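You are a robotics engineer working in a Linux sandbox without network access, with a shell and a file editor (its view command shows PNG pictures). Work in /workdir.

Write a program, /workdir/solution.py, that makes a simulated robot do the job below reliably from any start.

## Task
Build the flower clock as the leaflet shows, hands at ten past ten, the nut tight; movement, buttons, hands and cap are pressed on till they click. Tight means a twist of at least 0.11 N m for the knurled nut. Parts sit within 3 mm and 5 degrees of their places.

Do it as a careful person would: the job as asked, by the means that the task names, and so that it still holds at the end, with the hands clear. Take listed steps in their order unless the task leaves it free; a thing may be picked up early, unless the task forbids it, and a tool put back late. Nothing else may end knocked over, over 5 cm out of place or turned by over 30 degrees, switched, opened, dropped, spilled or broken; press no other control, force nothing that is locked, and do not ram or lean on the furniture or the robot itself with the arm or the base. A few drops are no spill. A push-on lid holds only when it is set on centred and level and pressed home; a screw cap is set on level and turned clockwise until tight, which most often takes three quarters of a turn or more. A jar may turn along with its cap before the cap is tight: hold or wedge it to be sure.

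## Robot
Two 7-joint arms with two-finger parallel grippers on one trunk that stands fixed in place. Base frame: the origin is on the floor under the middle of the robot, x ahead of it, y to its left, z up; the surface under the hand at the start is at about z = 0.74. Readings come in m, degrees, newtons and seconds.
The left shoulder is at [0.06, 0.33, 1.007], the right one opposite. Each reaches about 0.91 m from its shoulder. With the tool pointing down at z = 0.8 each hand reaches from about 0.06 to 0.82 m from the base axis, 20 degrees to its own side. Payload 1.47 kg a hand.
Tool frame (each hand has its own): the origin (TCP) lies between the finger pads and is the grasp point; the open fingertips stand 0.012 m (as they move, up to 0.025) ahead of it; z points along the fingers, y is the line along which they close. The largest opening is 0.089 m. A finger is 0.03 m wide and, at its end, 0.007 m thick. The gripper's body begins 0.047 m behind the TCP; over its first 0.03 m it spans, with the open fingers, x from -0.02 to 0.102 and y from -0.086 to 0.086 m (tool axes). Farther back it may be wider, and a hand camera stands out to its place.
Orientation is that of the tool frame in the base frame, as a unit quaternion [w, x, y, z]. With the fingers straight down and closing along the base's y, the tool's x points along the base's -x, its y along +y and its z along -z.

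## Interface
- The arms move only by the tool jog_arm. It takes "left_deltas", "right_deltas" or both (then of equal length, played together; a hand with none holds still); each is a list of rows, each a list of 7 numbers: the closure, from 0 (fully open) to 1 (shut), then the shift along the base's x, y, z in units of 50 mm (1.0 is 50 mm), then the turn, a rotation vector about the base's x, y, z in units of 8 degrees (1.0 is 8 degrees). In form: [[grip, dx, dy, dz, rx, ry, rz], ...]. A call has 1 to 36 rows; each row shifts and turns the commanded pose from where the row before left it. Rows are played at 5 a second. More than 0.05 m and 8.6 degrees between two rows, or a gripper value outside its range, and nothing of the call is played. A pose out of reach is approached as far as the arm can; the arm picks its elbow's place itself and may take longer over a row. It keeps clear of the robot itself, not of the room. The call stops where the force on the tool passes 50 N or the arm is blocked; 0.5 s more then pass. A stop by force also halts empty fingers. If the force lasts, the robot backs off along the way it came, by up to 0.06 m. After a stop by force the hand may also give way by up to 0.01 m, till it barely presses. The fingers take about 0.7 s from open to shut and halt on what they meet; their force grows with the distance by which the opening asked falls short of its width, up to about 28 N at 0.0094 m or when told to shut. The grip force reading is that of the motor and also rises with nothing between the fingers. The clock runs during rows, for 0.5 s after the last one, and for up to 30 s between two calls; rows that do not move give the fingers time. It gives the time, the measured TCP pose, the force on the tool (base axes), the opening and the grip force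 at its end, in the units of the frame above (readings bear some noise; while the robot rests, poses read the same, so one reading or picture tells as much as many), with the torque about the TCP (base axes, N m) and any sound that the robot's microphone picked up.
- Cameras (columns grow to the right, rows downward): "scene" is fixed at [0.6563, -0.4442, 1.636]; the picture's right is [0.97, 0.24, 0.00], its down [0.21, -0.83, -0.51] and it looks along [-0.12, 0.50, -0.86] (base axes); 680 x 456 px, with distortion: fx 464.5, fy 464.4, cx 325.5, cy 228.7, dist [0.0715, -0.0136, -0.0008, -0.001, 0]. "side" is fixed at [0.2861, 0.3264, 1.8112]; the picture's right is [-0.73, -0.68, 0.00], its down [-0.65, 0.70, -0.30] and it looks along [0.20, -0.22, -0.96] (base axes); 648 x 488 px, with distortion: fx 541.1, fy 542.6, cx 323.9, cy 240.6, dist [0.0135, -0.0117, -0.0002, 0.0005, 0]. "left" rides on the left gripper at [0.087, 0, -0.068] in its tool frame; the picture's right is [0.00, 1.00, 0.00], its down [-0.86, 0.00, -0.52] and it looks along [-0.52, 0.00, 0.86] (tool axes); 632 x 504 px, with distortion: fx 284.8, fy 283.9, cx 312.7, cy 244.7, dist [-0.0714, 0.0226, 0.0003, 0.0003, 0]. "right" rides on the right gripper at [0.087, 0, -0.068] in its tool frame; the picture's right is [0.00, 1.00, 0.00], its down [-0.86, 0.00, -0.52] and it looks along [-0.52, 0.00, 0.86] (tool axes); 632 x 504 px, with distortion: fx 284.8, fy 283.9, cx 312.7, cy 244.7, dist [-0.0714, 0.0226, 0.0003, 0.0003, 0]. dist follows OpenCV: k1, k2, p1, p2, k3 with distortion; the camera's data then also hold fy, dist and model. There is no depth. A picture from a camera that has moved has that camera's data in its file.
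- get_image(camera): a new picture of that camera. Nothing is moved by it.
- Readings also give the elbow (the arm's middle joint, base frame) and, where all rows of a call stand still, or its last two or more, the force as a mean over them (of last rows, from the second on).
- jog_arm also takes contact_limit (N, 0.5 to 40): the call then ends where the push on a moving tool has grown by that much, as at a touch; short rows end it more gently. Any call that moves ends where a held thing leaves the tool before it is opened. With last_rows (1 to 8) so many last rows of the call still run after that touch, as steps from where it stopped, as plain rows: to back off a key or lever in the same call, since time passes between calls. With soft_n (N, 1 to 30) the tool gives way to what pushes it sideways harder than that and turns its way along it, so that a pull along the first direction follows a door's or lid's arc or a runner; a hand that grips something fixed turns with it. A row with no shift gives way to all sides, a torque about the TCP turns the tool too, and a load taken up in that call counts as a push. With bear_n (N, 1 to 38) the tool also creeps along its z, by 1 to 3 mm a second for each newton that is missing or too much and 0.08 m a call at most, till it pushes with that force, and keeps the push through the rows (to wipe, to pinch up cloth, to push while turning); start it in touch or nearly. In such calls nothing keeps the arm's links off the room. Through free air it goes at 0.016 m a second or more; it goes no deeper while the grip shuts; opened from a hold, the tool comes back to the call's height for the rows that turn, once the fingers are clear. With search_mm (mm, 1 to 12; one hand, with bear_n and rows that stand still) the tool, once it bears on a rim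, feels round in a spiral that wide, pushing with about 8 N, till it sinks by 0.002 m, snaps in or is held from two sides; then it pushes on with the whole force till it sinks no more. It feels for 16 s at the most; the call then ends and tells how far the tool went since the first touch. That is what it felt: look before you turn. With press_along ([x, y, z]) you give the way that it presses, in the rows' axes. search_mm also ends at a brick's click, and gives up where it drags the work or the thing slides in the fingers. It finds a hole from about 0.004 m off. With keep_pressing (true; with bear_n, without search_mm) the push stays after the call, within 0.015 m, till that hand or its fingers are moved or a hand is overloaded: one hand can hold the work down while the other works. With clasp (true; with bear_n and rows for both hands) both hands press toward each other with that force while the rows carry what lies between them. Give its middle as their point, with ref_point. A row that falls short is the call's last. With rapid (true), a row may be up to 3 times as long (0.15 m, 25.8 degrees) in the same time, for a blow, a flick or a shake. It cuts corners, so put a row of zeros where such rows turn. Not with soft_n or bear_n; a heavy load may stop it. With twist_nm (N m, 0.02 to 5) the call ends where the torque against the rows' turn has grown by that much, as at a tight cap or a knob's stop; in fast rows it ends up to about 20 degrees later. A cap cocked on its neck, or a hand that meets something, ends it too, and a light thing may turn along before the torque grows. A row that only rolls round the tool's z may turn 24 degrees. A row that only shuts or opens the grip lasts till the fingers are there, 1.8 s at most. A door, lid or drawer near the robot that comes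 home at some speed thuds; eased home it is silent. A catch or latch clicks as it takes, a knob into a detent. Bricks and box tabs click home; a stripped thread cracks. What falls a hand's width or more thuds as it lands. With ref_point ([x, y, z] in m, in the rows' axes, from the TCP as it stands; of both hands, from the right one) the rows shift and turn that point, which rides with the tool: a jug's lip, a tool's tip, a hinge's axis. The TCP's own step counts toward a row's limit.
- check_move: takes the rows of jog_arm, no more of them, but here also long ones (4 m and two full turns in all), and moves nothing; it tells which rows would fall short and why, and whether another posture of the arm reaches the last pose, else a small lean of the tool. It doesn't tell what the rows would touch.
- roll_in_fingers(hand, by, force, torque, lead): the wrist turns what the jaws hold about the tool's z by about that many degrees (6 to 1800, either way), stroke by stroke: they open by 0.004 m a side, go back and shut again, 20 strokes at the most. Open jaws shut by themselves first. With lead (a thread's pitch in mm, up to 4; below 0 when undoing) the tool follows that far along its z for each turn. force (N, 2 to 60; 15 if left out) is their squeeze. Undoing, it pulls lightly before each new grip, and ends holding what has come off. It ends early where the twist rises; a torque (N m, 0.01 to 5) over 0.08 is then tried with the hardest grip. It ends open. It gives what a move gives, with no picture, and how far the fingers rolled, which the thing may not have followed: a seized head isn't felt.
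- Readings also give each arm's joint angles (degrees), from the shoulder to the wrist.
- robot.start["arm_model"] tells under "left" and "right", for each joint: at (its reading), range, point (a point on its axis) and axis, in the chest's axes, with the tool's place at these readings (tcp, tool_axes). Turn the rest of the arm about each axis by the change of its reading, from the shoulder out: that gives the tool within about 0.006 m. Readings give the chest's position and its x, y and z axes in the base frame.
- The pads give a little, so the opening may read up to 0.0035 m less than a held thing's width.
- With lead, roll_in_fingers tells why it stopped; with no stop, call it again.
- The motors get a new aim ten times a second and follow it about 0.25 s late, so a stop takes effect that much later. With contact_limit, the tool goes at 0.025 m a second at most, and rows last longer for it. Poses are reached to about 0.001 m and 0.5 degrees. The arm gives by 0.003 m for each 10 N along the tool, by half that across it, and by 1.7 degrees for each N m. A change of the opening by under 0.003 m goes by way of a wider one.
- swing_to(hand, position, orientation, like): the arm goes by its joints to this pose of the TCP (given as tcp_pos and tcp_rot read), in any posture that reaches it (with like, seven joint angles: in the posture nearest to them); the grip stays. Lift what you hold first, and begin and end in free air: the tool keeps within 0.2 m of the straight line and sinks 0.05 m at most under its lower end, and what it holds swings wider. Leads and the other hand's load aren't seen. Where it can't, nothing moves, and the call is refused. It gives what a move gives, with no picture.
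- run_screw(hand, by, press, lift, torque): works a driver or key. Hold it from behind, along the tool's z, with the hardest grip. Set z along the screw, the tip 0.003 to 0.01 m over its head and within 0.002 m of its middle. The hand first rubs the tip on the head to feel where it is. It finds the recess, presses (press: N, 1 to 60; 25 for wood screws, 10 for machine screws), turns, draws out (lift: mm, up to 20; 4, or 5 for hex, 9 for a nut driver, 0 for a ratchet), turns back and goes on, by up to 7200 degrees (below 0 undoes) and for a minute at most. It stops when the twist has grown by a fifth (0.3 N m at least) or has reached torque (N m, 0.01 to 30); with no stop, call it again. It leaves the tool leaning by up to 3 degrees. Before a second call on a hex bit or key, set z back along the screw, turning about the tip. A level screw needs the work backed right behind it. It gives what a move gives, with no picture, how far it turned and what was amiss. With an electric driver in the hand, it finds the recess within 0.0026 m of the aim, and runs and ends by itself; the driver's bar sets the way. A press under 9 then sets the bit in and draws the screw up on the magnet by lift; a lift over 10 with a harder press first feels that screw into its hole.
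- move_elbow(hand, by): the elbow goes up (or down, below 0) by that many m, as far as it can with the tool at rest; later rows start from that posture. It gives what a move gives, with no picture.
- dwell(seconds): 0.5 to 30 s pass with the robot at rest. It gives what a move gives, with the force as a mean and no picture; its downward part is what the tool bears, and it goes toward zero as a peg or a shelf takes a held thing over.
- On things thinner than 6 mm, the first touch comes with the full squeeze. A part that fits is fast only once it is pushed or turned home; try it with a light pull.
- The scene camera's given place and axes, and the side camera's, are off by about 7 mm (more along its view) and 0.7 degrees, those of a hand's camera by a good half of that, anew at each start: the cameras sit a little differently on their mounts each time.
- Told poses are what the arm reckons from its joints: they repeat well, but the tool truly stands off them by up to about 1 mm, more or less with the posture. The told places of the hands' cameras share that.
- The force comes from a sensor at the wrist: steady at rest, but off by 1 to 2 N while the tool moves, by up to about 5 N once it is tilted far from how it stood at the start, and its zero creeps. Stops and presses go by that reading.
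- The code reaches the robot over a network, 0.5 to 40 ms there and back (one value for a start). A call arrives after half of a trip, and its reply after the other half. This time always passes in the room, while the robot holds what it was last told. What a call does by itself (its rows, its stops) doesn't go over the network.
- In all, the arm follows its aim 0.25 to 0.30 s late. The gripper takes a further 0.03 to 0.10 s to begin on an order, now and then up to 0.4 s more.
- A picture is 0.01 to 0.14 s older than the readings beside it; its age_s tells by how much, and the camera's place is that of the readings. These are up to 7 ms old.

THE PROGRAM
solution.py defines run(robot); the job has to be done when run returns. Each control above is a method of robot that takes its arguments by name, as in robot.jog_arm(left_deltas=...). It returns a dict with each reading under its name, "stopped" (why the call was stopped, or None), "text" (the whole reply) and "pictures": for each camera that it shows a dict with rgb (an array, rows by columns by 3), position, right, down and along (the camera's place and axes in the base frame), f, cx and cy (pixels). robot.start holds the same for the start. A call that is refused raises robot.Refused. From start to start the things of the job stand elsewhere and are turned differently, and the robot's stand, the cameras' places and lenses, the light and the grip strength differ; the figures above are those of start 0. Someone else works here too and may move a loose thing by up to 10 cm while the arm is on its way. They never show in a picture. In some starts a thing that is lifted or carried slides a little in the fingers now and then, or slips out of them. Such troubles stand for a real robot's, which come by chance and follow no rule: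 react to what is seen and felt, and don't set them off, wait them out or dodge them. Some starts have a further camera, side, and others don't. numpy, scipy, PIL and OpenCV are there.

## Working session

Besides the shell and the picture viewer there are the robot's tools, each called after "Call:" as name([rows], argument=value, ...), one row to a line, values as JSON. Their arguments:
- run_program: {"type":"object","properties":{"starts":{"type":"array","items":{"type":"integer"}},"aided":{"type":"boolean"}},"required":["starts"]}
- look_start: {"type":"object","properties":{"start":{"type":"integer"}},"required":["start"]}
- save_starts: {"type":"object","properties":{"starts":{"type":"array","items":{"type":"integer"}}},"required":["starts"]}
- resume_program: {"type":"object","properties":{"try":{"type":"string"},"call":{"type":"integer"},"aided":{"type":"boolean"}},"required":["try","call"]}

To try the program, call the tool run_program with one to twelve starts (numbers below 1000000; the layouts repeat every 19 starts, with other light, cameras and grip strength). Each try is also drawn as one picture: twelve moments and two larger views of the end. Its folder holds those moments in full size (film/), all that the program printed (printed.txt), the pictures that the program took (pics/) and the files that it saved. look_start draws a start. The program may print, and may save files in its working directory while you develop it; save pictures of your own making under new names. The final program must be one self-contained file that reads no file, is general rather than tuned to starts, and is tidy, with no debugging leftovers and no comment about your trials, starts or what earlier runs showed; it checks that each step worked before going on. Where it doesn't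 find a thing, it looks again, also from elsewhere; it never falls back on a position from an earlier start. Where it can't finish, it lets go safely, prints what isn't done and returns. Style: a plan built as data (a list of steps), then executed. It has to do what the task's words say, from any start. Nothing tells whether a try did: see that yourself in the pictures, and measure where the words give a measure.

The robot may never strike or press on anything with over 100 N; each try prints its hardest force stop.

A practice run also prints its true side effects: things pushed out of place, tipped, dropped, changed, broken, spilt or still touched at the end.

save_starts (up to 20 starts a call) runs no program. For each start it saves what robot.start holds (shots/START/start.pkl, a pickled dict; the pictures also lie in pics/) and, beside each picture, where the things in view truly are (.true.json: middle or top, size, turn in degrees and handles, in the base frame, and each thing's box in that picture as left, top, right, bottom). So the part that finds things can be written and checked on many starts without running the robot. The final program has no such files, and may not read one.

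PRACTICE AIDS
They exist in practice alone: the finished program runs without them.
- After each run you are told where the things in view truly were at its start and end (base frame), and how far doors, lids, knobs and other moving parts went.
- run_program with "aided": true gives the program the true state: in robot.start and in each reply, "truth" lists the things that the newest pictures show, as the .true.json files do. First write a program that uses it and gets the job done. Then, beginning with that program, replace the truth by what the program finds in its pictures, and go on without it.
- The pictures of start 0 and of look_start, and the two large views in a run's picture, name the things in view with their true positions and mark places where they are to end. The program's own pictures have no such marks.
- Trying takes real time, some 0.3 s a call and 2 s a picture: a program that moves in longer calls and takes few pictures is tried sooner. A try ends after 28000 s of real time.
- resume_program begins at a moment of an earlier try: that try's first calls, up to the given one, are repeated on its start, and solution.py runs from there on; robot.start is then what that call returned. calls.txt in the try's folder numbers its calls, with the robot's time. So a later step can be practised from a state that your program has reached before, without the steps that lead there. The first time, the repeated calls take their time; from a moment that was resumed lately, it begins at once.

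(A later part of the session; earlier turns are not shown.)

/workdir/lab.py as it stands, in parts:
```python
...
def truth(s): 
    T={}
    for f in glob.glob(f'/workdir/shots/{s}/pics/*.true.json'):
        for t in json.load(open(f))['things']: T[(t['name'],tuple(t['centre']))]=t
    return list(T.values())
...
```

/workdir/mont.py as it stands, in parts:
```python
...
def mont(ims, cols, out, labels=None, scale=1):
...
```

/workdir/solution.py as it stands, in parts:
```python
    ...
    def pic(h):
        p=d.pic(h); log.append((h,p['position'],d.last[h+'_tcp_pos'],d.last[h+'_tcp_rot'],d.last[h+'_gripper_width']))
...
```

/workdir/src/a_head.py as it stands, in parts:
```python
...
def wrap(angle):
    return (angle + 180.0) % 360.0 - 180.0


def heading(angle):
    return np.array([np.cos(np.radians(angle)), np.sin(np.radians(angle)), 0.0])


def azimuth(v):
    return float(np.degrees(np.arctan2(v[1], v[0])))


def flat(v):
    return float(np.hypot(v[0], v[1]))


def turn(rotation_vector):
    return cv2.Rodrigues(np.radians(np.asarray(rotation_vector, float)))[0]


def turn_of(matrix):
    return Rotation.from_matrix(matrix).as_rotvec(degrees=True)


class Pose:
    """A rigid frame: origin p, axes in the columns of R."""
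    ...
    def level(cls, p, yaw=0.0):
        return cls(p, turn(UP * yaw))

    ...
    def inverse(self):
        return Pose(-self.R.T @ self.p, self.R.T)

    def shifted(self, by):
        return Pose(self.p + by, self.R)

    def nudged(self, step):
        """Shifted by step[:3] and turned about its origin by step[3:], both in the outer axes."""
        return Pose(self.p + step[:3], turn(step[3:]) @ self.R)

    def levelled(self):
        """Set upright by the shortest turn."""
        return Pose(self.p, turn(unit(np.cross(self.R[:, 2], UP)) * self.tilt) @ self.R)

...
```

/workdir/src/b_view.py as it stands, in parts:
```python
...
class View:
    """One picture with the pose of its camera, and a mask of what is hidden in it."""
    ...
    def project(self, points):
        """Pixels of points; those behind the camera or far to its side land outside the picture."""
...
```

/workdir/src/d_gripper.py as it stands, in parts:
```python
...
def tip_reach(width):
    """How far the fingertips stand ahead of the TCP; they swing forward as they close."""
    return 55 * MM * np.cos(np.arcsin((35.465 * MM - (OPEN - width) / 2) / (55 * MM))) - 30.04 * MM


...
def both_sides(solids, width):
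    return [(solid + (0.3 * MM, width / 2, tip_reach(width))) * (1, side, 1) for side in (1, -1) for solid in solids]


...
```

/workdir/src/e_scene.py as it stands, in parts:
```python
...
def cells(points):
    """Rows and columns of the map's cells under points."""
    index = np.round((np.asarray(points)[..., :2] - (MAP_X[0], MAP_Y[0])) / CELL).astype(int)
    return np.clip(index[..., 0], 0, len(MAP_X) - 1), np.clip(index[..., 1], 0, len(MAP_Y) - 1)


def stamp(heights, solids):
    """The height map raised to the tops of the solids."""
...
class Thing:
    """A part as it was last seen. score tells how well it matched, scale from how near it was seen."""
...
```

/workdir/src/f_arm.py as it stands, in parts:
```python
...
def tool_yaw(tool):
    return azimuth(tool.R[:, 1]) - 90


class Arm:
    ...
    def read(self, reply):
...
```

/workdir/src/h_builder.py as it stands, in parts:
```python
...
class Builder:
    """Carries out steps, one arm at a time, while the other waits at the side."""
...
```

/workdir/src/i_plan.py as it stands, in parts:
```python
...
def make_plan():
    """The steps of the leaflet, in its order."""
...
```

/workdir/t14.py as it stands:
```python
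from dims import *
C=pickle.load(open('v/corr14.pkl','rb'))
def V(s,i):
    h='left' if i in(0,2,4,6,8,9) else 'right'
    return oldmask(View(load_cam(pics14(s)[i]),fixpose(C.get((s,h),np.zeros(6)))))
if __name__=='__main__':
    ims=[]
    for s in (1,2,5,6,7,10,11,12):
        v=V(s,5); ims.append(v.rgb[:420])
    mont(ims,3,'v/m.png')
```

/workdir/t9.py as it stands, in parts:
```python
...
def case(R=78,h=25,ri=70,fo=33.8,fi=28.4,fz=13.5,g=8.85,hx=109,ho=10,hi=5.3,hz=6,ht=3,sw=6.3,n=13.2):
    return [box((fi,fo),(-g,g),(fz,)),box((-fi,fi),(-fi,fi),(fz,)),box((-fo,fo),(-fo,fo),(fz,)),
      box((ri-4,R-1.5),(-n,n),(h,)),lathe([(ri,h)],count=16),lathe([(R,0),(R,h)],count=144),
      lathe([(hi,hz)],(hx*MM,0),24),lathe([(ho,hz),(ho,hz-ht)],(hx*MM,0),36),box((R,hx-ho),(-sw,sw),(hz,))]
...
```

```bash
cd /workdir; cat src/i_plan.py; cat lab.py; cat t27.py; cat t20.py | head -40
```

```text
# ---------------------------------------------------------------- the plan

@dataclass
class Step:
    """One part to be fitted. Seats are given on the case until the dial is on, and on the dial after that."""
    name: str
    kind: Kind
    seat: Pose
    entry: float                # the height over the seat at which the part starts onto its close fit
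    fasten: object              # the builder's method that makes it fast
    force: float = 0.0
    touch: float = 2.0          # the force at which lowering it ends
    rest: float = 0.0           # the height over the seat at which it then stands


def make_plan():
    """The steps of the leaflet, in its order."""
    def on_shaft(height, hour=0.0):
        return Pose.level(UP * height * MM, -30 * hour)

    buttons = [Step(f"{BUTTONS[hour % 4].name} at {hour or 12}", BUTTONS[hour % 4], Pose(on_dial(hour, PEG_CIRCLE)),
                    3.7 * MM, Builder.press, force=10, touch=4) for hour in range(12)]
    return [
        Step("movement", MOVEMENT, on_shaft(9), 4.4 * MM, Builder.press, force=20, touch=3),
        Step("rubber washer", RUBBER_WASHER, on_shaft(23.1), 15.2 * MM, Builder.lay),
        Step("dial", DIAL, on_shaft(32), 19.8 * MM, Builder.lay, touch=2.5),
        Step("brass washer", BRASS_WASHER, on_shaft(0), 6.3 * MM, Builder.lay),
        Step("nut", NUT, on_shaft(1.8), 4.5 * MM, Builder.screw, force=8, rest=4.5 * MM),
        *buttons,
        Step("hour hand", HOUR_HAND, on_shaft(11, 10 + 10 / 60), 5 * MM, Builder.press, force=10, touch=3),
        Step("minute hand", MINUTE_HAND, on_shaft(16, 10 / 5), 5.5 * MM, Builder.press, force=10, touch=3),
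        Step("cap", CAP, on_shaft(22), 5 * MM, Builder.press, force=10, touch=4),
    ]


def run(robot):
    plan = make_plan()
    builder = Builder(robot, plan)
    try:
        builder.survey()
        while plan and builder.carry_out(plan[0]):
            plan.pop(0)
        builder.withdraw()
    except (Trouble, robot.Refused) as trouble:
        print(trouble)
    print("Not done: " + ", ".join(step.name for step in plan) if plan else "The clock is built.")
"""dev helpers on top of the src modules"""
import sys,glob,json,pickle,time,os
sys.path.insert(0,'/workdir')
for _f in sorted(glob.glob('/workdir/src/[a-y]_*.py')): exec(compile(open(_f).read(),_f,'exec'))
from geo import load_cam
from mont import mont
np.set_printoptions(precision=4,suppress=True,linewidth=200)
def fixpose(f): return Pose(f[:3],turn(f[3:]))
def pics14(s): return sorted(x for x in glob.glob(f'/workdir/runs/014_start{s}/pics/*.png') if '/000_' not in x)
def truth(s): 
    T={}
    for f in glob.glob(f'/workdir/shots/{s}/pics/*.true.json'):
        for t in json.load(open(f))['things']: T[(t['name'],tuple(t['centre']))]=t
    return list(T.values())
def dial_xy(s): return np.array([t for t in truth(s) if 'dial' in t['name']][0]['centre'][:2])
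def draw(v,solids,size=500,pad=10,behind=(),box=None):
    P,uv,n=v.outline(solids,behind)
    if len(uv)==0: return np.zeros((50,50,3),np.uint8)
    lo=np.maximum(uv.min(0)-pad,0).astype(int); hi=np.minimum(uv.max(0)+pad,v.rgb.shape[1::-1]).astype(int)
    if box is not None: lo,hi=np.array(box[:2]),np.array(box[2:])
    k=size/max(hi-lo)
    im=cv2.resize(v.rgb[lo[1]:hi[1],lo[0]:hi[0]],None,fx=k,fy=k,interpolation=cv2.INTER_CUBIC)
    if im.mean()<90: im=(255*(im/255.)**.6).astype(np.uint8)
    for p in uv: cv2.circle(im,tuple(((p-lo+.5)*k-.5).round().astype(int).tolist()),1 if k>3 else 0,(255,0,0),-1)
    return im
def ortho(v,pose,z,half,res,c=(0,0)):
    n=int(2*half/res); g=(np.arange(n)-(n-1)/2)*res
    X=c[0]-g[:,None]+0*g[None]; Y=c[1]-g[None]+0*g[:,None]
    return sample(v.rgb,v.project(pose(np.dstack([X,Y,np.full_like(X,z)]))),cv2.INTER_CUBIC)
def grid(im,half,res,step=.01,c=(0,0)):
    im=im.copy(); n=im.shape[0]
    for k in np.arange(-20,21):
        for ax in (0,1):
            i=int(round((n-1)/2-(k*step-c[ax])/res))
            if 0<=i<n:
                if ax==0: im[i,::4]=(255,0,0) if k==0 else (0,0,255)
                else: im[::4,i]=(255,0,0) if k==0 else (0,0,255)
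    return im
from t20 import *
SMALL=[*BUTTONS,NUT,BRASS_WASHER,RUBBER_WASHER,HOUR_HAND,MINUTE_HAND,CAP]
def survey(s):
    sc=Scene(); vs=[VV(s,i) for i in (0,1,2,3,5,7)]; t=time.time(); ok=sc.locate_board(vs,.749,.0002); t1=time.time()-t
    for K in ([DIAL,CASE],[MOVEMENT],SMALL):
        for v in vs: sc.note(sc.detect(v,K))
    return sc,vs,ok,t1,time.time()-t-t1
def report(s,sc):
    c=dial_xy(s)-[.01,.3]; T=[(t['name'].replace('flower ','').replace('clock ','').replace('knurled ',''),np.array(t['centre'])-(heading(t['yaw']+90)*.006 if 'movem' in t['name'] else 0),t.get('tilt',0)) for t in truth(s)]+[('case',np.r_[c,0],0),('hour hand',np.r_[c+[.07,-.275],0],0),('minute hand',np.r_[c+[.121,-.275],0],0)]
    used=set(); out=[]; lo=1
    for n,p,ti in T:
        m=[t for t in sc.things if t.kind.name==n and flat(t.middle-p)<.008]
        if not m: out.append(f'MISS {n}{p[:2].round(3)}t{ti:.0f}'); continue
        used.add(m[0]); lo=min(lo,m[0].score)
        if abs(m[0].pose.tilt-ti)>10 or m[0].score<.65 or flat(m[0].middle-p)>.004 or (n=='case' and abs(m[0].pose.yaw)>1): out.append(f'{n} t{ti:.0f}/{m[0].pose.tilt:.0f} s{m[0].score:.2f} e{flat(m[0].middle-p)*1000:.0f}{tuple(map(float,m[0].dbg))}')
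    out+=[f'+{t.kind.name}{t.middle.round(3)}s{t.score:.2f}t{t.pose.tilt:.0f}' for t in sc.things if t not in used and not (t.score>.82 and t.kind.name in('cap','blue button'))]
    return ' | '.join(out)
if __name__=='__main__':
  ims=[]
  for s in (1,2,3,4,5,6,7,8,10,11,12):
    sc,vs,ok,t1,t2=survey(s)
    print(s,ok,(sc.board.inverse()(sc.leaflet.p)[:2]).round(3),round(sc.leaflet.yaw,1),f'{t1:.1f}s {t2:.1f}s',report(s,sc))
    H=sc.heights(); ims.append(cv2.applyColorMap((np.clip((H-.74)/.28,0,1)**.5*255).astype(np.uint8),cv2.COLORMAP_TURBO)[::-1,::-1,::-1][90:470,100:720].copy())
    pickle.dump(sc,open(f'/tmp/sc{s}.pkl','wb')) if 0 else 0
  mont(ims,4,'v/m.png',scale=.6)
from t14 import *
import inspect
def dflt(f): return {k:p.default for k,p in inspect.signature(f).parameters.items()}
def mov(a=28,h=14.5,tx=40,tw=8,t0=1,t1=12,r0=3.9,h0=31,r1=2.3,h1=39,r2=1.6,h2=44.5,r3=1,h3=50):
    return [lathe([(r3,h2),(r3,h3)],count=16),lathe([(r2,h1),(r2,h2)],count=16),lathe([(r1,h0),(r1,h1)],count=16),lathe([(r0,h),(r0,h0)],count=16),box((-a,a),(-a,a),(h,)),box((a,tx),(-tw,tw),(t0,t1)),box((-a,a),(-a,a),(0,h))]
def but(R=12,h=10,f=1,f0=.3): return [lathe([(R-f0,0),(R,f0),(R,h-f),(R-.3*f,h-.3*f),(R-f,h)],count=36)]
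def nut(R=12.4,h=8,r=4.06): return [lathe([(r,h)],count=24),lathe([(R,0),(R,h)],count=36)]
def wash(R=12,h=2,r=4.3): return [lathe([(r,h)],count=24),lathe([(R,0),(R,h)],count=36)]
def hand(R=7,h=5,r=2,L=40,w=6.5,m=18,b=6,bw=1.5,z0=0,z1=1.5,e=.3):
    return [lathe([(r,h)],count=16),lathe([(R,0),(R,h)],count=32),np.array([(x,s*y,z) for x,y in((b,bw),(m,w),(L,e)) for s in(1,-1) for z in(z0,z1)])*MM]
def groups(name,shape,zoff,maxd,yaw=lambda t:0):
    G=[]
    for s in range(1,13):
        for t in truth(s):
            if name not in t['name'] or t.get('tilt',0)>2: continue
            y=yaw(t); p=np.array(t['centre'])-UP*zoff-(heading(y)*.006 if 'movem' in name else 0)
            for idx in((0,2,4,6,8,9),(1,3,5,7,10,11,12,13,14)):
                if (s,'left' if idx[0]==0 else 'right') not in C: continue
                vs=[v for v in (VV(s,i) for i in idx) if np.linalg.norm(v.camera.p-p)<maxd and v.shows(v.project(p+circle(.014,count=8))).mean()>.7]
                if not vs: continue
                g,sc=roughly(vs[-1],shape,[Pose.level(p,y)],5); f=Fit(vs,shape,Pose.level((*g.p[:2],p[2]),y),[.002,.002,.0003,.05,.05,2])
                if f.support>.5: G.append((vs,Pose.level((*f.pose.p[:2],p[2]),f.pose.yaw)))
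    print(name,len(G),sum(len(g[0]) for g in G)); return G
cache={}
def VV(s,i):
    if (s,i) not in cache:
        v=cache[s,i]=V(s,i); w=max(pickle.load(open(f'runs/014_start{s}/log.pkl','rb'))[i][4],0); v.tool=v.told*CAMERA_MOUNT.inverse(); v.width=w
        v.hidden=v.mask([v.tool(x) for x in both_sides(FINGER,w)+linkage(w)],2)
    return cache[s,i]
sp=[.002,.002,.0003,.05,.05,1]; ims=[]
def show(G,f,d,poses,ks):
    for k in ks: ims.append(draw(G[k][0][-1],[poses[k](x) for x in f(**d)],400))
if __name__=='__main__':
    G=groups('movement',mov(),.025,.34,lambda t:t['yaw']+90); d,P=refine(G,mov,dflt(mov),dict(a=.5,h=1,tx=1,tw=.5,t0=3,t1=2,r0=.3,h0=1,h3=1),sp); show(G,mov,d,P,(0,2))
    G=groups('button',but(),.005,.25); d,P=refine(G[:40],but,dflt(but),dict(R=.5,h=.5,f=1,f0=.5),sp); show(G,but,d,P,(0,5))
    G=groups('knurled',nut(),.004,.25); d,P=refine(G,nut,dflt(nut),dict(R=.5,h=.5,r=.5),sp); show(G,nut,d,P,(0,))
    for n in('rubber','brass'):
        d0=dflt(wash); d0['R']=13 if n=='rubber' else 11
        G=groups(n,wash(**d0),.001,.24); d,P=refine(G,wash,d0,dict(R=.5,h=.5,r=.5),sp); show(G,wash,d,P,(0,))
    for x,d0 in((.067,dict(L=40,w=6.5,m=18,r=2.5)),(.12,dict(L=57,w=5.5,m=26,r=1.7))):
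```

```bash
cd /workdir; cat dev.py | head -70; ls runs; ls runs/014_start1 runs/013_start0; head -5 runs/013_start0/calls.txt; tail -3 runs/013_start0/calls.txt | cut -c1-250; cat mont.py
```

```text
import numpy as np, pickle, os
from scipy.spatial.transform import Rotation as Rot
DOWN=np.array([[-1.,0,0],[0,1,0],[0,0,-1]])
def Rz(a): return Rot.from_euler('z',a,degrees=True).as_matrix()
def Ry(a): return Rot.from_euler('y',a,degrees=True).as_matrix()
def Rx(a): return Rot.from_euler('x',a,degrees=True).as_matrix()
def q2R(q): return Rot.from_quat([q[1],q[2],q[3],q[0]]).as_matrix()
class Dev:
    def __init__(s,robot):
        s.r=robot; s.last=robot.start; s.grip={'left':0.,'right':0.}; s.n=0
    def pos(s,h): return np.array(s.last[h+'_tcp_pos'])
    def rot(s,h): return q2R(s.last[h+'_tcp_rot'])
    def rows(s,h,p,R=None,g=None,step=0.04,astep=7):
        g=s.grip[h] if g is None else g
        d=np.array(p)-s.pos(h)
        w=np.zeros(3) if R is None else Rot.from_matrix(R@s.rot(h).T).as_rotvec(degrees=True)
        n=int(max(1,np.ceil(np.linalg.norm(d)/step),np.ceil(np.linalg.norm(w)/astep)))
        return [[g,*(d/n/0.05),*(w/n/8)]]*n
    def jog(s,h,rows,**k):
        s.grip[h]=rows[-1][0]
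        for i in range(0,len(rows),36):
            s.last=s.r.jog_arm(**{h+'_deltas':[[float(x) for x in r] for r in rows[i:i+36]]},**k)
            if s.last['stopped']: break
        return s.last
    def go(s,h,p,R=None,g=None,step=0.04,astep=7,**k):
        return s.jog(h,s.rows(h,p,R,g,step,astep),**k)
    def setgrip(s,h,g): return s.jog(h,[[g,0,0,0,0,0,0]])
    def show(s,h,tag=''):
        L=s.last
        print(tag,h,'t',L['time'],'pos',L[h+'_tcp_pos'],'rot',L[h+'_tcp_rot'],'F',L[h+'_wrist_force'],'T',L[h+'_ft_torque'],'w',L[h+'_gripper_width'],'gf',L[h+'_grasp_force'],'q',L[h+'_joint angles'],'stop',L['stopped'])
    def pic(s,c):
        r=s.r.get_image(camera=c); return r['pictures'][c]
    def campos(s,campos,R):
        return np.array(campos)-R@np.array([0.087,0,-0.068])
    def extra(s):
        L=s.last
        return [l for l in L['text'].split('\n') if not l.startswith(('left_','right_','time','chest','left joints','right joints'))]
    def br(s,h,tag):
        L=s.last
        print(f"{tag:12s} t{L['time']:.0f}",np.round(np.array(L[h+'_tcp_pos'])*1000,1).tolist(),'F',L[h+'_wrist_force'],'T',L[h+'_ft_torque'],'w',round(L[h+'_gripper_width']*1000,1),'gf',L[h+'_grasp_force'],'q7',L[h+'_joint angles'][6],[x[:130] for x in s.extra()] or '')
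    def still(s,h,n=2): return [[s.grip[h],0,0,0,0,0,0]]*n
    def fine(s,h,p,R,n=2):
        for i in range(n):
            s.jog(h,s.rows(h,p,R,step=0.015)+s.still(h))
    def width(s,h,w): s.setgrip(h,float(np.clip(1-w/0.0888,0,1)))
    def turn_to(s,h,p,y0,y1):
        n=int(np.ceil(abs(y1-y0)/90)); p0=s.pos(h)
        for k in range(1,n+1): s.go(h,p0+(np.array(p)-p0)*k/n,Rz(y0+(y1-y0)*k/n)@DOWN)
def tip(w):
    a=np.arcsin((.035465-(.0888-w)/2)/.055); return .012+.055*np.cos(a)-.042039
002_start0
003_start0
004_start0
005_start0
006_start0
007_start0
008_start0
009_start0
010_start0
011_start0
012_start0
013_start0
014_start1
014_start10
014_start11
014_start12
014_start2
014_start3
014_start4
014_start5
014_start6
014_start7
014_start8
014_start9
runs/013_start0:
calls.txt
film
film.png
pics
printed.txt
solution.py

runs/014_start1:
calls.txt
film
film.png
log.pkl
pics
printed.txt
solution.py
1 1.8 s jog_arm
2 4.1 s jog_arm
3 6.5 s jog_arm
4 8.8 s jog_arm
5 10.8 s jog_arm
310 459.1 s jog_arm
311 460.1 s jog_arm
312 460.1 s get_image
import sys, numpy as np
from PIL import Image, ImageDraw
def mont(ims, cols, out, labels=None, scale=1):
    ims=[Image.open(i).convert('RGB') if isinstance(i,str) else (Image.fromarray(i) if isinstance(i,np.ndarray) else i) for i in ims]
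    if scale!=1: ims=[i.resize((int(i.width*scale),int(i.height*scale)),Image.LANCZOS) for i in ims]
    w=max(i.width for i in ims); h=max(i.height for i in ims)
    rows=(len(ims)+cols-1)//cols
    M=Image.new('RGB',(w*cols,h*rows))
    for k,i in enumerate(ims):
        M.paste(i,((k%cols)*w,(k//cols)*h))
        if labels: ImageDraw.Draw(M).text(((k%cols)*w+4,(k//cols)*h+4),str(labels[k]),fill=(255,255,0))
    M.save(out)
```

```bash
cd /workdir; python -c "
from lab import *
for t in truth(9): print({k:v for k,v in t.items() if k not in('box',)})
" | cut -c1-260 | head -30; cat runs/014_start1/pics/$(ls runs/014_start1/pics | grep json | grep -v true | tail -1); ls runs/014_start1/pics | head -12; python - <<'E'
import pickle
d=pickle.load(open('/workdir/shots/3/start.pkl','rb')); print([k for k in d]); print(d['pictures']['left'].keys())
E
sed -n 1,25p geo.py
```

```text
{'name': 'rubber washer', 'centre': [0.432, 0.315, 0.758], 'size': [0.026, 0.026, 0.002], 'yaw': -90.0, 'tilt': 0, 'foot_top_z': [0.757, 0.759]}
{'name': 'brass washer', 'centre': [0.492, 0.315, 0.758], 'size': [0.022, 0.022, 0.002], 'yaw': -90.0, 'tilt': 0, 'foot_top_z': [0.757, 0.759]}
{'name': 'clock dial', 'centre': [0.552, 0.47, 0.774], 'size': [0.19, 0.19, 0.017], 'yaw': -55.0, 'tilt': 0, 'foot_top_z': [0.766, 0.783]}
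{'name': 'clock movement', 'centre': [0.669, -0.035, 0.774], 'size': [0.056, 0.068, 0.05], 'yaw': -103.0, 'tilt': 0, 'foot_top_z': [0.749, 0.799]}
{'name': 'knurled nut', 'centre': [0.415, 0.195, 0.753], 'size': [0.025, 0.025, 0.008], 'yaw': 0.0, 'tilt': 0, 'foot_top_z': [0.749, 0.757]}
{'name': 'purple flower button', 'centre': [0.469, -0.256, 0.752], 'size': [0.024, 0.024, 0.01], 'yaw': 9.0, 'tilt': 74, 'foot_top_z': [0.738, 0.765]}
{'name': 'yellow flower button', 'centre': [0.359, -0.266, 0.745], 'size': [0.024, 0.024, 0.01], 'yaw': 74.0, 'tilt': 0, 'foot_top_z': [0.74, 0.75]}
{'name': 'pink flower button', 'centre': [0.615, 0.027, 0.754], 'size': [0.024, 0.024, 0.01], 'yaw': 0.0, 'tilt': 0, 'foot_top_z': [0.749, 0.759]}
{'name': 'blue flower button', 'centre': [0.549, -0.01, 0.754], 'size': [0.024, 0.024, 0.01], 'yaw': -58.0, 'tilt': 0, 'foot_top_z': [0.749, 0.759]}
{'name': 'purple flower button', 'centre': [0.642, -0.219, 0.754], 'size': [0.024, 0.024, 0.01], 'yaw': 133.0, 'tilt': 0, 'foot_top_z': [0.749, 0.759]}
{'name': 'yellow flower button', 'centre': [0.587, -0.174, 0.754], 'size': [0.024, 0.024, 0.01], 'yaw': -127.0, 'tilt': 0, 'foot_top_z': [0.749, 0.759]}
{'name': 'pink flower button', 'centre': [0.402, -0.135, 0.754], 'size': [0.024, 0.024, 0.01], 'yaw': 6.0, 'tilt': 0, 'foot_top_z': [0.749, 0.759]}
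{'name': 'blue flower button', 'centre': [0.414, 0.065, 0.754], 'size': [0.024, 0.024, 0.01], 'yaw': 115.0, 'tilt': 0, 'foot_top_z': [0.749, 0.759]}
{'name': 'purple flower button', 'centre': [0.442, -0.202, 0.754], 'size': [0.024, 0.024, 0.01], 'yaw': 53.0, 'tilt': 0, 'foot_top_z': [0.749, 0.759]}
{'name': 'yellow flower button', 'centre': [0.418, 0.133, 0.754], 'size': [0.024, 0.024, 0.01], 'yaw': -148.0, 'tilt': 0, 'foot_top_z': [0.749, 0.759]}
{'name': 'pink flower button', 'centre': [0.758, -0.121, 0.745], 'size': [0.024, 0.024, 0.01], 'yaw': -85.0, 'tilt': 0, 'foot_top_z': [0.74, 0.75]}
{"position": [0.7679, -0.2598, 0.9183], "right": [-0.0016, -1.0, 0.0054], "down": [-0.854, 0.0042, 0.5204], "along": [-0.5204, -0.0039, -0.854], "f": 284.8, "cx": 312.7, "cy": 244.7, "fy": 283.9, "dist": [-0.0714, 0.0226, 0.0003, 0.0003, 0], "model": "radial", "age_s": 0.053}000_left.json
000_left.png
000_right.json
000_right.png
000_scene.json
000_scene.png
000_side.json
000_side.png
002_left.json
002_left.png
003_right.json
003_right.png
['stopped', 'text', 'time', 'left_tcp_pos', 'left_tcp_rot', 'left_wrist_force', 'left_ft_torque', 'left_gripper_width', 'left_grasp_force', 'left_joint angles', 'left_elbow', 'right_tcp_pos', 'right_tcp_rot', 'right_wrist_force', 'right_ft_torque', 'right_gripper_width', 'right_grasp_force', 'right_joint angles', 'right_elbow', 'chest position', 'chest axes', 'pictures', 'arm_model']
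dict_keys(['position', 'right', 'down', 'along', 'f', 'cx', 'cy', 'fy', 'dist', 'model', 'age_s', 'rgb'])
import numpy as np, cv2, json, pickle
def load_cam(p):
    c=json.load(open(p[:-4]+'.json'))
    c={k:(np.array(v) if isinstance(v,list) else v) for k,v in c.items()}
    c['rgb']=cv2.imread(p)[:,:,::-1].copy()
    return c
def K(c): return np.array([[c['f'],0,c['cx']],[0,c.get('fy',c['f']),c['cy']],[0,0,1.]])
def Rc(c): return np.array([c['right'],c['down'],c['along']],float)
def rays(c,uv):
    uv=np.array(uv,float).reshape(-1,1,2)
    n=cv2.undistortPointsIter(uv,K(c),np.array(c['dist'],float),None,None,(3,50,1e-9)).reshape(-1,2)
    d=np.c_[n,np.ones(len(n))]@Rc(c)
    return d/np.linalg.norm(d,axis=1)[:,None]
def onz(c,uv,z):
    d=rays(c,uv); p=np.array(c['position'])
    return p+d*((z-p[2])/d[:,2])[:,None]
def proj(c,P):
    P=np.array(P,float); sh=P.shape[:-1]
    q=(P.reshape(-1,3)-c['position'])@Rc(c).T
    x=q[:,0]/q[:,2]; y=q[:,1]/q[:,2]; r=x*x+y*y
    k1,k2,p1,p2,k3=c['dist']
    s=1+k1*r+k2*r*r+k3*r**3
    u=x*s+2*p1*x*y+p2*(r+2*x*x); v=y*s+p1*(r+2*y*y)+2*p2*x*y
    return np.c_[u*c['f']+c['cx'],v*c.get('fy',c['f'])+c['cy']].reshape(*sh,2)
def tri(obs):
```

```bash
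cd /workdir; cat > src/z_dev.py <<'E'


# ================================================================ DEV ONLY
import pickle, io, zlib, base64, time, traceback, functools, sys
np.set_printoptions(precision=2, suppress=True, linewidth=250)
_ALLK = [DIAL, CASE, MOVEMENT, RUBBER_WASHER, BRASS_WASHER, NUT, CAP, HOUR_HAND, MINUTE_HAND] + BUTTONS
_IDS = {}
for _k in _ALLK:
    _IDS['K' + _k.name] = _k
    for _a in ('grip', 'carry'):
        if getattr(_k, _a): _IDS[_a + _k.name] = getattr(_k, _a)
_BYID = {id(v): k for k, v in _IDS.items()}
_CLS = {n: globals()[n] for n in ('Builder', 'Arm', 'Scene', 'Thing', 'Pose', 'Load', 'Grasp', 'Kind', 'Grip')}
class _P(pickle.Pickler):
    light = False
    def persistent_id(s, o):
        if isinstance(o, Tap): return 'robot'
        if isinstance(o, type) and o.__name__ in _CLS: return 'C' + o.__name__
        if s.light and isinstance(o, np.ndarray) and o.size > 100000: return 'big'
        return _BYID.get(id(o))
class _U(pickle.Unpickler):
    robot = big = None
    def persistent_load(s, k): return s.robot if k == 'robot' else s.big if k == 'big' else _CLS[k[1:]] if k[0] == 'C' else _IDS[k]
def dumps(o, light=False):
    f = io.BytesIO(); p = _P(f); p.light = light; p.dump(o); return zlib.compress(f.getvalue())
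def loads(b, robot=None, big=None):
    u = _U(io.BytesIO(zlib.decompress(b))); u.robot = robot; u.big = big; return u.load()
_LOG = [None]
def log(*a):
    if _LOG[0]: print(*a, file=_LOG[0], flush=True)
def mm(p): return '(' + ' '.join(f'{x * 1000:.1f}' for x in p) + ')'
def ps(p): return f'{mm(p.p)} y{p.yaw:.1f} t{p.tilt:.1f}'
def where():
    f, out = sys._getframe(2), []
    while f:
        if f.f_code.co_name not in ('play', 'call', 'wrapped', 'run', 'carry_out', '<module>') and f.f_globals is globals(): out.append(f.f_code.co_name)
        f = f.f_back
    return '.'.join(out[::-1][-4:])
class Tap:
    def __init__(s, robot, calls=0):
        s.r, s.start, s.Refused, s.calls, s.builder, s.t, s.pics = robot, robot.start, robot.Refused, calls, None, 0, 0
    def __getattr__(s, name):
        def call(**k):
            if name == 'get_image' and s.builder: open(f'st/look{s.calls + 1}.z', 'wb').write(dumps(s.builder, True))
            s.calls += 1
            try: r = getattr(s.r, name)(**k)
            except s.Refused as e:
                log(s.calls, name, 'REFUSED', e); raise
            h = k.get('hand') or k.get('camera') or ('left' if 'left_deltas' in k else 'right')
            s.t = r.get('time', s.t); s.pics += name == 'get_image'
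            rows = np.array(k.get(h + '_deltas', np.zeros((0, 7))))
            what = f'{len(rows)}r d{mm(rows[:, 1:4].sum(0) * .05)} a{np.linalg.norm(rows[:, 4:].sum(0)) * 8:.0f}' if len(rows) else f'{name} #{s.pics}'
            lim = {a: round(b, 2) if isinstance(b, float) else b for a, b in k.items() if not a.endswith('deltas') and name == 'jog_arm'}
            if h + '_tcp_pos' in r:
                log(f"{s.calls} {s.t:.0f}s {h[0]} {where()} {what} {lim or ''} -> {mm(r[h + '_tcp_pos'])} F{r[h + '_wrist_force']} Tz{r[h + '_ft_torque'][2]} w{r[h + '_gripper_width'] * 1000:.1f} g{r[h + '_grasp_force']} q7 {r[h + '_joint angles'][6]:.0f}", str(r.get('stopped') or '')[:60], r.get('heard') or '')
            return r
        return call
def spy(cls, name, tell):
    if not hasattr(cls, name): return
    f = getattr(cls, name)
    @functools.wraps(f)
    def wrapped(s, *a, **k):
        t = time.process_time()
        try: r = f(s, *a, **k)
        except Trouble as e:
            log(f'   {name}: TROUBLE {e}'); raise
        try: log(f'   {name} {time.process_time() - t:.1f}s:', tell(s, r, *a, **k))
        except Exception as e: log(f'   {name} (tell failed {e!r})')
        return r
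    setattr(cls, name, wrapped)
_LASTFIT = [None]
_fit_init = Fit.__init__
def _fi(s, *a, **k):
    _fit_init(s, *a, **k); _LASTFIT[0] = s
Fit.__init__ = _fi
def lf(): f = _LASTFIT[0]; return f'[sup {f.support:.2f} n{f.count} b{f.bloom:.2f}]'
def th(t): return t and f'{t.kind.name} {ps(t.pose)} s{t.score:.2f}'
def gs(g): return f'{g.arm.hand} {"grip" if g.load.grip is g.load.kind.grip else "CARRY"} {mm(g.tool.p)} yaw {wrap(tool_yaw(g.tool)):.0f} lean {180 - g.tool.tilt:.0f} in{mm(g.load.pose.p)} ground {g.on_ground} play {g.play}'
spy(Builder, 'see_clock', lambda s, r, *a, **k: f'{r} {ps(s.scene.clock.pose)} {lf()}')
spy(Builder, 'see_load', lambda s, r, v: f'{ps(s.arm.load.pose)} world {ps(v.tool * s.arm.load.pose)} {lf()}')
spy(Builder, 'seen_at', lambda s, r, v, st: f'{th(r)} miss {ps((s.scene.clock.pose * st.seat).inverse() * r.pose)} {lf()}')
spy(Builder, 'inspect', lambda s, r, t: f'{th(t)} -> {th(r)}')
spy(Builder, 'plan_grasp', lambda s, r, t, *a: f'{th(t)}: {gs(r[1])}')
spy(Builder, 'calibrate', lambda s, r, arm, t: f'{th(t)} corr {mm(arm.correction.p)} {turn_of(arm.correction.R)}')
spy(Builder, 'survey', lambda s, r: f'board {ps(s.scene.board)} leaflet {ps(s.scene.leaflet)} clock {ps(s.scene.clock.pose)}\n' + '\n'.join('      ' + th(t) for t in s.scene.things))
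spy(Builder, 'gap', lambda s, r, t: f'{r * 1000:.1f} off {mm((s.arm.pose * s.arm.load.pose).p - (s.scene.clock.pose * t).p)}')
RESUME = None
UNTIL = 99
_carry = Builder.carry_out
def _co(s, step):
    tap = s.left.robot; i = [p.name for p in make_plan()].index(step.name)
    if i >= UNTIL: return False
    open(f'st/step{i}.z', 'wb').write(dumps((s, tap.calls, i)))
    log(f'=== step {i} {step.name} after call {tap.calls}'); t, c = tap.t, tap.calls
    r = _carry(s, step)
    _TIMES.append(f'{i}:{tap.t - t:.0f}' + ('' if r else '!'))
    return r
Builder.carry_out = _co
_TIMES = []
_run, _plan, _binit, _survey = run, make_plan, Builder.__init__, Builder.survey
def run(robot):
    global make_plan
    import os
    os.makedirs('st', exist_ok=True); _LOG[0] = open('log.txt', 'w'); tap = Tap(robot); t0 = time.time(); first = [0]
    def init(s, robot, plan):
        _binit(s, robot, plan); tap.builder = s
        if RESUME:
            b, tap.calls, i = loads(base64.b64decode(RESUME), tap)
            s.__dict__.update(b.__dict__); del plan[:i]
    Builder.__init__ = init
    if RESUME: Builder.survey = lambda s: None
    try: _run(tap)
    except Exception:
        print(traceback.format_exc()[-1200:]); log(traceback.format_exc())
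    print(f'sim {tap.t:.0f}s real {time.time() - t0:.0f}s cpu {time.process_time():.0f}s calls {tap.calls} pics {tap.pics}', ' '.join(_TIMES))
E
cat > build.py <<'E'
"""python build.py [final] [until=N] [resume=runs/xxx:step]"""
import sys,glob,base64,zlib,re
a=dict(x.split('=') if '=' in x else (x,1) for x in sys.argv[1:])
src=''.join(open(f).read() for f in sorted(glob.glob('/workdir/src/[a-y]_*.py')))
if 'final' not in a:
    d=open('/workdir/src/z_dev.py').read()
    if 'until' in a: d=d.replace('UNTIL = 99','UNTIL = '+a['until'])
    if 'resume' in a:
        r,s=a['resume'].split(':'); 
        f=[f for f in (f'{r}/st/step{s}.z',f'{r}/step{s}.z') if glob.glob(f)][0]
        d=d.replace('RESUME = None','RESUME = '+repr(base64.b64encode(open(f,'rb').read())))
        print([l for l in open(r+'/log.txt') if l.startswith(f'=== step {s} ')])
    src+=d
compile(src,'solution.py','exec'); open(a.get('out','/workdir/solution.py'),'w').write(src); print(len(src.splitlines()),'lines')
E
sed -i "s#open(f'st/#open(f'#; s#os.makedirs('st', exist_ok=True); ##" src/z_dev.py; grep -n "open(" src/z_dev.py | cut -c1-150; python build.py out=/tmp/s.py; python -m pyflakes /tmp/s.py 2>&1 | head
```

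```text
44:            if name == 'get_image' and s.builder: open(f'look{s.calls + 1}.z', 'wb').write(dumps(s.builder, True))
93:    open(f'step{i}.z', 'wb').write(dumps((s, tap.calls, i)))
104:    _LOG[0] = open('log.txt', 'w'); tap = Tap(robot); t0 = time.time(); first = [0]
1718 lines
python3.13: No module named pyflakes
```

```bash
cd /workdir; cat > fake.py <<'E'
"""crude offline stand-in for the robot, to exercise the program's logic: python fake.py start [slip=p] [shove=p] [until=n]"""
import sys,os,glob,json,pickle,subprocess
A=dict(x.split('=') for x in sys.argv[2:]); S=int(sys.argv[1]); out=f'/tmp/fake{S}'; subprocess.run(f'rm -rf {out}; mkdir -p {out}; python /workdir/build.py out={out}/s.py until={A.get("until",99)} >/dev/null',shell=True); os.chdir(out)
exec(compile(open('s.py').read(),out+'/s.py','exec'))
rng=np.random.default_rng(S+int(A.get('seed',0)))
def truth(s):
    T={}
    for f in glob.glob(f'/workdir/shots/{s}/pics/*.true.json'):
        for t in json.load(open(f))['things']: T[(t['name'],tuple(t['centre']))]=t
    return list(T.values())
def rgb(n):
    c=COLOURS[n.split()[0]]; h=(c[0]+c[1])/2%360; s=(c[2]+min(c[3],.8))/2; v=(c[4]+min(c[5],1.1))/2
    return cv2.cvtColor(np.float32([[[h,s,v]]]),cv2.COLOR_HSV2RGB)[0,0]*255
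class Refused(Exception): pass
class Fake:
    Refused=Refused
    def __init__(s):
        st=pickle.load(open(f'/workdir/shots/{S}/start.pkl','rb')); s.cam=st['pictures']; s.t=0
        T=truth(S); d=np.array([t for t in T if 'dial' in t['name']][0]['centre']); c=np.r_[d[:2]-[.01,.3],.749]
        s.board=Pose(c+[.01,0,0]); s.leaflet=Pose(s.board((.21,0,-.009))); s.case=Thing(CASE,Pose(c)); K={k.name:k for k in _ALLK}
        s.things=[s.case,Thing(DIAL,Pose.level(s.board(DIAL_STAND.p),35)),Thing(HOUR_HAND,Pose.level(c+[.07,-.275,.008],-90)),Thing(MINUTE_HAND,Pose.level(c+[.121,-.275,.008],-90))]
        for t in T:
            n=t['name'].replace('flower ','').replace('clock ','').replace('knurled ','')
            if n not in K or n in('dial','case','hour hand','minute hand'): continue
            k=K[n]; p=np.array(t['centre'])
            if k is MOVEMENT: s.things.append(Thing(k,Pose.level((*(p-heading(t['yaw']+90)*.006)[:2],t['foot_top_z'][0]),t['yaw']+90))); continue
            R=turn(UP*t['yaw'])@turn((0,t.get('tilt',0),0))
            if 20<t.get('tilt',0)<60:
                q=s.board.inverse()(p); o=azimuth((np.sign(q[0]),0) if abs(q[0])-.16>abs(q[1])-.42 else (0,np.sign(q[1]))); R=turn(UP*o)@turn((0,t['tilt'],0))
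            if t.get('tilt',0)==0: p[2]=t['foot_top_z'][0]+k.height/2
            s.things.append(Thing(k,Pose(p-R[:,2]*k.height/2,R)))
        for k,n,p in [(b,3,None) for b in BUTTONS]+[(CAP,1,None),(NUT,1,0)]:
            while sum(t.kind is k for t in s.things)<n:
                q=s.board(np.r_[rng.uniform(-.13,.1),rng.uniform(-.38,-.1),0])
                if all(flat(t.pose.p-q)>t.kind.radius+.04 for t in s.things): s.things.append(Thing(k,Pose(q))); print('added',k.name)
        s.fixed=stamp(np.full(GRID.shape[:2],.74,np.float32),map(s.board,[MAT]+FIXTURES)); s.fast=set(); s.thread=4.5*MM; s.a={}
        for h in('left','right'):
            w,x,y,z=st[h+'_tcp_rot']; P=Pose(st[h+'_tcp_pos'],Rotation.from_quat([x,y,z,w]).as_matrix())
            s.a[h]=dict(cmd=P,pose=P,w=OPEN,g=0,held=None,q=st[h+'_joint angles'][6],F=0,T=0,side=1 if h=='left' else -1)
        s.start=s.reply()
    def reply(s,stopped=None,heard=None):
        r=dict(time=s.t,stopped=stopped)
        if heard: r['heard']=heard
        for h,a in s.a.items():
            x,y,z,w=Rotation.from_matrix(a['pose'].R).as_quat()
            r.update({h+'_tcp_pos':list(a['pose'].p+[.001,-.0007,0]),h+'_tcp_rot':[w,x,y,z],h+'_gripper_width':a['w'],h+'_grasp_force':a['g'],h+'_wrist_force':[0,0,round(a['F'],1)],h+'_ft_torque':[0,0,round(a['T'],2)],h+'_joint angles':[0]*6+[a['q']]})
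        return r
    def seat(s,t):
        for st in _plan():
            if st.kind is t.kind:
                P=s.case.pose*Pose(UP*(0 if st.kind in(MOVEMENT,RUBBER_WASHER,DIAL) else .032))*st.seat
                if flat(P.p-t.pose.p)<.012: return st,P
        return None,None
    def ground(s,t,pts):
        H=stamp(s.fixed,[x for o in s.things if o is not t and o.kind.radius>.02 and flat(o.pose.p-pts[0])<.2 for x in o.body if np.ptp(x[:,0])>.01]); return (H[cells(pts)]-pts[:,2]).max()
    def pen(s,a,P):
        tips=P(box((-12,12),(a['w']*500+1,-a['w']*500-1),(tip_reach(a['w'])*1000,)))
        pen=s.ground(None,tips) if tips[:,2].min()<.785 else -1
        if a['held']:
            t,rel=a['held']; t.pose=P*rel; st,Q=s.seat(t)
            if st:
                z=Q.p[2]+(st.entry if flat(Q.p-t.pose.p)>.001 and t.pose.p[2]>Q.p[2]+st.entry-.004 and not a.get('in') else s.thread if t.kind is NUT else 0)
                a['in']=t.pose.p[2]<Q.p[2]+st.entry-.0005 and (z<Q.p[2]+st.entry or t.kind is NUT and flat(Q.p-t.pose.p)<.001 or a.get('in')); pen=max(pen,z-t.pose.p[2])
            elif t.pose.p[2]<.8: pen=max(pen,s.ground(t,np.vstack(t.body)))
        return pen
    def drop(s,a):
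        t=a['held'][0]; a['held']=None; a['in']=False; st,Q=s.seat(t)
        if st and flat(Q.p-t.pose.p)<.003: t.pose=Pose.level(Q.p+UP*(s.thread if t.kind is NUT else 0),t.pose.yaw); return
        if t.pose.tilt<50: t.pose=t.pose.levelled()
        elif t.pose.tilt<130: t.pose=Pose(t.pose.p,turn(UP*azimuth(t.pose.R[:,2]))@turn((0,90,0)))
        t.pose=t.pose.shifted(UP*s.ground(t,np.vstack(t.body)))
    def jog_arm(s,left_deltas=None,right_deltas=None,contact_limit=None,twist_nm=None,**k):
        h='left' if left_deltas else 'right'; a=s.a[h]; rows=np.array(left_deltas or right_deltas); F0,T0=a['F'],a['T']; heard=[]; sh=np.array([.06,.33*a['side'],1.007])
        assert len(rows)<=36 and 0<=rows[:,0].min() and rows[:,0].max()<=1
        for r in rows:
            assert np.linalg.norm(r[1:4])<=1.0001 and np.linalg.norm(r[4:])*8<=(24 if not r[1:6].any() or np.linalg.norm(r[4:6])<.01 else 8.6),r
            w=(1-r[0])*OPEN; s.t+=max(.2,np.linalg.norm(r[1:4])*2*bool(contact_limit))
            if a['held'] and w>a['w']+.001: s.drop(a)
            if not a['held']:
                w0=a['w']; a['w'],a['g']=w,.2
                for t in s.things:
                    for g in(t.kind.grip,t.kind.carry):
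                        if g and w<g.width<w0 and not a['held'] and any(np.all(abs(q)<(.014,(w0-g.width)/2,.03)) and q[2]<tip_reach(g.width)+.003 for q in (a['pose'].inverse()(t.pose(p)) for p,_ in g.sites)):
                            rel=a['pose'].inverse()*t.pose
                            if t.kind is not DIAL and t not in s.fast: rel.p[1]=0
                            a['held']=(t,rel); a['w'],a['g']=g.width-.0005,5 if g.gentle else 25
            elif rng.random()<float(A.get('slip',0)) and a['pose'].p[2]>.83: print('  FAKE slip',a['held'][0].kind.name); s.drop(a); a['w'],a['g']=w,.2
            n=int(max(1,np.linalg.norm(r[1:4])*50/(.7 if contact_limit else 50),abs(r[6])*8/3*bool(twist_nm)))
            for _ in range(n):
                old=a['cmd']; a['cmd']=P=old.nudged(np.r_[r[1:4]*.05,r[4:]*8]/n); wr=lambda P:P.p-.247*P.R[:,2]-sh
                dy=wrap(tool_yaw(P)-tool_yaw(old)); a['q']+=a['side']*(dy-wrap(azimuth(wr(P))-azimuth(wr(old))))
                if abs(a['q'])>175: print('  FAKE q7',a['q'],where())
                if np.linalg.norm(wr(P))>.73: print('  FAKE reach',round(np.linalg.norm(wr(P)),3),mm(P.p),where())
                t=a['held'] and a['held'][0]
                if t and t.kind is NUT and a['F']>0 and a.get('in'): s.thread+=dy/360*.00075
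                a['T']=max(.01,-s.thread/.00075*8*.2) if t and t.kind is NUT and dy<0 else a['T']*(dy==0 and bool(t))
                pen=max(s.pen(a,P),0); was=a['F']; a['F']=pen/GIVE
                a['pose']=Pose((*a['pose'].p[:2],P.p[2]+pen),P.R) if pen and was else P.shifted(UP*pen)
                if t:
                    t.pose=a['pose']*a['held'][1]; st,Q=s.seat(t)
                    if st and a.get('in') and a['F']>4.5 and t not in s.fast and st.force and t.kind is not NUT: s.fast.add(t); heard.append('snap')
                why='contact' if contact_limit and a['F']-F0>contact_limit else 'twist' if twist_nm and a['T']-T0>twist_nm else 'force' if a['F']>50 else None
                if why:
                    if why!='twist': a['cmd']=a['pose'].shifted(-UP*.0002); a['F']=.4
                    s.t+=.5; return s.reply(why,heard)
        s.t+=.5; return s.reply(None,heard)
    def swing_to(s,hand,position,orientation,like):
        w,x,y,z=orientation; a=s.a[hand]; a['cmd']=a['pose']=P=Pose(position,Rotation.from_quat([x,y,z,w]).as_matrix()); a['q']=-141+a['side']*(tool_yaw(P)-azimuth(P.p-[.06,.33*a['side'],0]))+35; s.t+=3; return s.reply()
    def get_image(s,camera):
        a=s.a[camera]; C=a['pose']*CAMERA_MOUNT; pic=dict(s.cam[camera],position=C.p,right=C.R[:,0],down=C.R[:,1],along=C.R[:,2]); v=View(pic); im=np.zeros_like(v.rgb); im[:]=(150,140,150)
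        if rng.random()<float(A.get('shove',0)):
            t=rng.choice([t for t in s.things if t.kind.radius<.02 and not s.seat(t)[0] and not any(b['held'] and b['held'][0] is t for b in s.a.values())] or [None])
            q=s.board(np.r_[rng.uniform(-.13,.1),rng.uniform(-.38,-.1),0])
            if t and all(flat(o.pose.p-q)>o.kind.radius+.04 for o in s.things): t.pose=Pose(q); print('  FAKE shove',t.kind.name)
        def fill(x,c):
            if ((x-C.p)@C.R[:,2]).min()<.01: x=x[(x-C.p)@C.R[:,2]>.01]
            if len(x)>2: cv2.fillConvexPoly(im,cv2.convexHull(np.round(v.project(x)*16).astype(np.int32)),tuple(map(float,c)),cv2.LINE_AA,4)
        def big(x,c,n=12):
            lo,hi=x.min(0),x.max(0); X=np.linspace(lo,hi,n+1)
            for i in range(n):
                for j in range(n): fill(s.board(box(X[i:i+2,0]*1000+[-.3,.3],X[j:j+2,1]*1000+[-.3,.3],(lo[2]*1000,hi[2]*1000))),c)
        big(box((210,375),(-215,215),(-9,)),(240,240,240),5); big(MAT,MAT_RGB); big(RAIL,(130,150,190),4)
        for x in FIXTURES[1:]: fill(s.board(x),(140,140,140))
        def draw(t):
            k=t.kind; base=rgb(k.paint[0][1])
            for i,x in enumerate(k.shape[::-1]):
                hole=np.ptp(x[:,2])==0 and np.ptp(x[:,0])<.0095 and k is not DIAL and len(x)>10
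                if hole and t.pose.R[:,2]@(C.p-t.pose.p)<0: continue
                c=base*(.4 if hole else [.85,1.15,1.0][i%3]) if k is not DIAL else base if i==0 else rgb('red') if x is DIAL_PRINT[0] else base*.6
                if k is CASE and any(x is y for y in HANGER): c=rgb('brass')*(.5 if x is HANGER[0] else 1)
                if k is MOVEMENT: c=rgb('red') if x is HOUSING[0] else (170,170,170) if any(x is y for y in SHAFT) else np.full(3,[50,50,80][i%3])
                fill(t.pose(x),c)
            if k in BUTTONS and t.pose.R[:,2]@(C.p-t.middle)>0: fill(t.pose(k.paint[1][0]*(1.4,1.4,1)),rgb(k.paint[1][1]))
        held=a['held'] and a['held'][0]
        for t in sorted(s.things,key=lambda t:t.pose.p[2]):
            if t is not held: draw(t)
        for i,x in enumerate(both_sides(FINGER,a['w'])[::-1]): fill(a['pose'](x),np.full(3,[20,60,100][i%3]))
        if held: draw(held)
        pic['rgb']=np.clip(im+rng.normal(0,1,im.shape),0,255).astype(np.uint8); s.n=getattr(s,'n',0)+1; cv2.imwrite(f'{s.n:03d}.jpg',pic['rgb'][...,::-1])
        return dict(s.reply(),pictures={camera:pic})
F=Fake(); run(F); print('fast',len(F.fast),'thread',round(F.thread*1000,2))
E
time python fake.py 0 2>&1 | tail -30 | cut -c1-220
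```

```text
added blue button
added cap
  FAKE q7 -175.3931659828874 survey.swing_home
  FAKE q7 -182.499660274668 survey.swing_home
  FAKE q7 -189.60711334683276 survey.swing_home
  FAKE q7 -196.5032401209752 survey.swing_home
  FAKE q7 -203.01134044110148 survey.swing_home
  FAKE reach 0.745 (660.0 40.0 1000.0) survey.look_from.go.travel
  FAKE reach 0.745 (660.0 40.0 1000.0) survey.look_from.go.travel
the work board was not found
Not done: movement, rubber washer, dial, brass washer, nut, purple button at 12, yellow button at 1, pink button at 2, blue button at 3, purple button at 4, yellow button at 5, pink button at 6, blue button at 7, purple 
sim 25s real 2s cpu 2s calls 17 pics 6 
fast 0 thread 4.5
real	0m2.225s
user	0m1.945s
sys	0m0.444s
```

```bash
cd /workdir; python - <<'E'
import pickle,numpy as np
for s in range(19):
    d=pickle.load(open(f'/workdir/shots/{s}/start.pkl','rb')); print(s,d['left_tcp_pos'],d['left_joint angles'][6],d['right_tcp_pos'],d['right_joint angles'][6])
from mont import mont
mont([f'/tmp/fake0/{i:03d}.jpg' for i in range(1,7)],3,'v/m.png',scale=.6)
E
```

```text
0 [0.5691, 0.3276, 0.9972] -146.2 [0.3774, -0.1071, 1.0772] -141.4
1 [0.3781, 0.1018, 1.0735] -142.5 [0.4234, -0.187, 1.0809] -139.6
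2 [0.4493, 0.2137, 1.051] -150.1 [0.4295, -0.1724, 1.0368] -139.9
3 [0.425, 0.1828, 1.0146] -154.0 [0.5764, -0.2561, 0.9945] -145.1
4 [0.4157, 0.2037, 1.0381] -155.1 [0.4155, -0.2047, 1.0574] -139.0
5 [0.4215, 0.1913, 1.0349] -154.4 [0.4224, -0.1898, 1.0643] -139.1
6 [0.4108, 0.2131, 1.0406] -155.7 [0.434, -0.1617, 1.0579] -139.6
7 [0.4412, 0.1388, 0.999] -151.6 [0.3707, -0.2772, 1.0978] -139.4
8 [0.454, 0.2244, 1.0723] -152.9 [0.4422, -0.1377, 0.9972] -147.0
9 [0.4992, 0.4324, 1.0758] 158.4 [0.3866, -0.0663, 1.0608] -141.3
10 [0.4108, 0.2859, 1.0391] -153.7 [0.3808, -0.0912, 1.0854] -141.2
11 [0.3876, 0.2512, 1.0603] -138.1 [0.3838, -0.5658, 1.0565] 140.7
12 [0.3882, 0.0503, 1.079] -140.6 [0.4752, -0.4301, 0.9922] 154.7
13 [0.3711, 0.1244, 1.0855] -138.5 [0.3868, -0.2531, 1.0662] -139.3
14 [0.4531, 0.0967, 0.9911] -149.4 [0.3993, -0.234, 1.0611] -138.9
15 [0.4542, 0.2705, 1.0044] -148.7 [0.3766, -0.1086, 1.0675] -141.8
16 [0.4554, 0.0845, 0.9998] -148.2 [0.5513, -0.2885, 1.0059] -155.8
17 [0.4286, 0.1737, 1.075] -153.6 [0.5215, -0.2416, 0.9918] -147.2
18 [0.376, 0.1096, 1.0901] -138.6 [0.3833, -0.2595, 1.0626] -139.2
```

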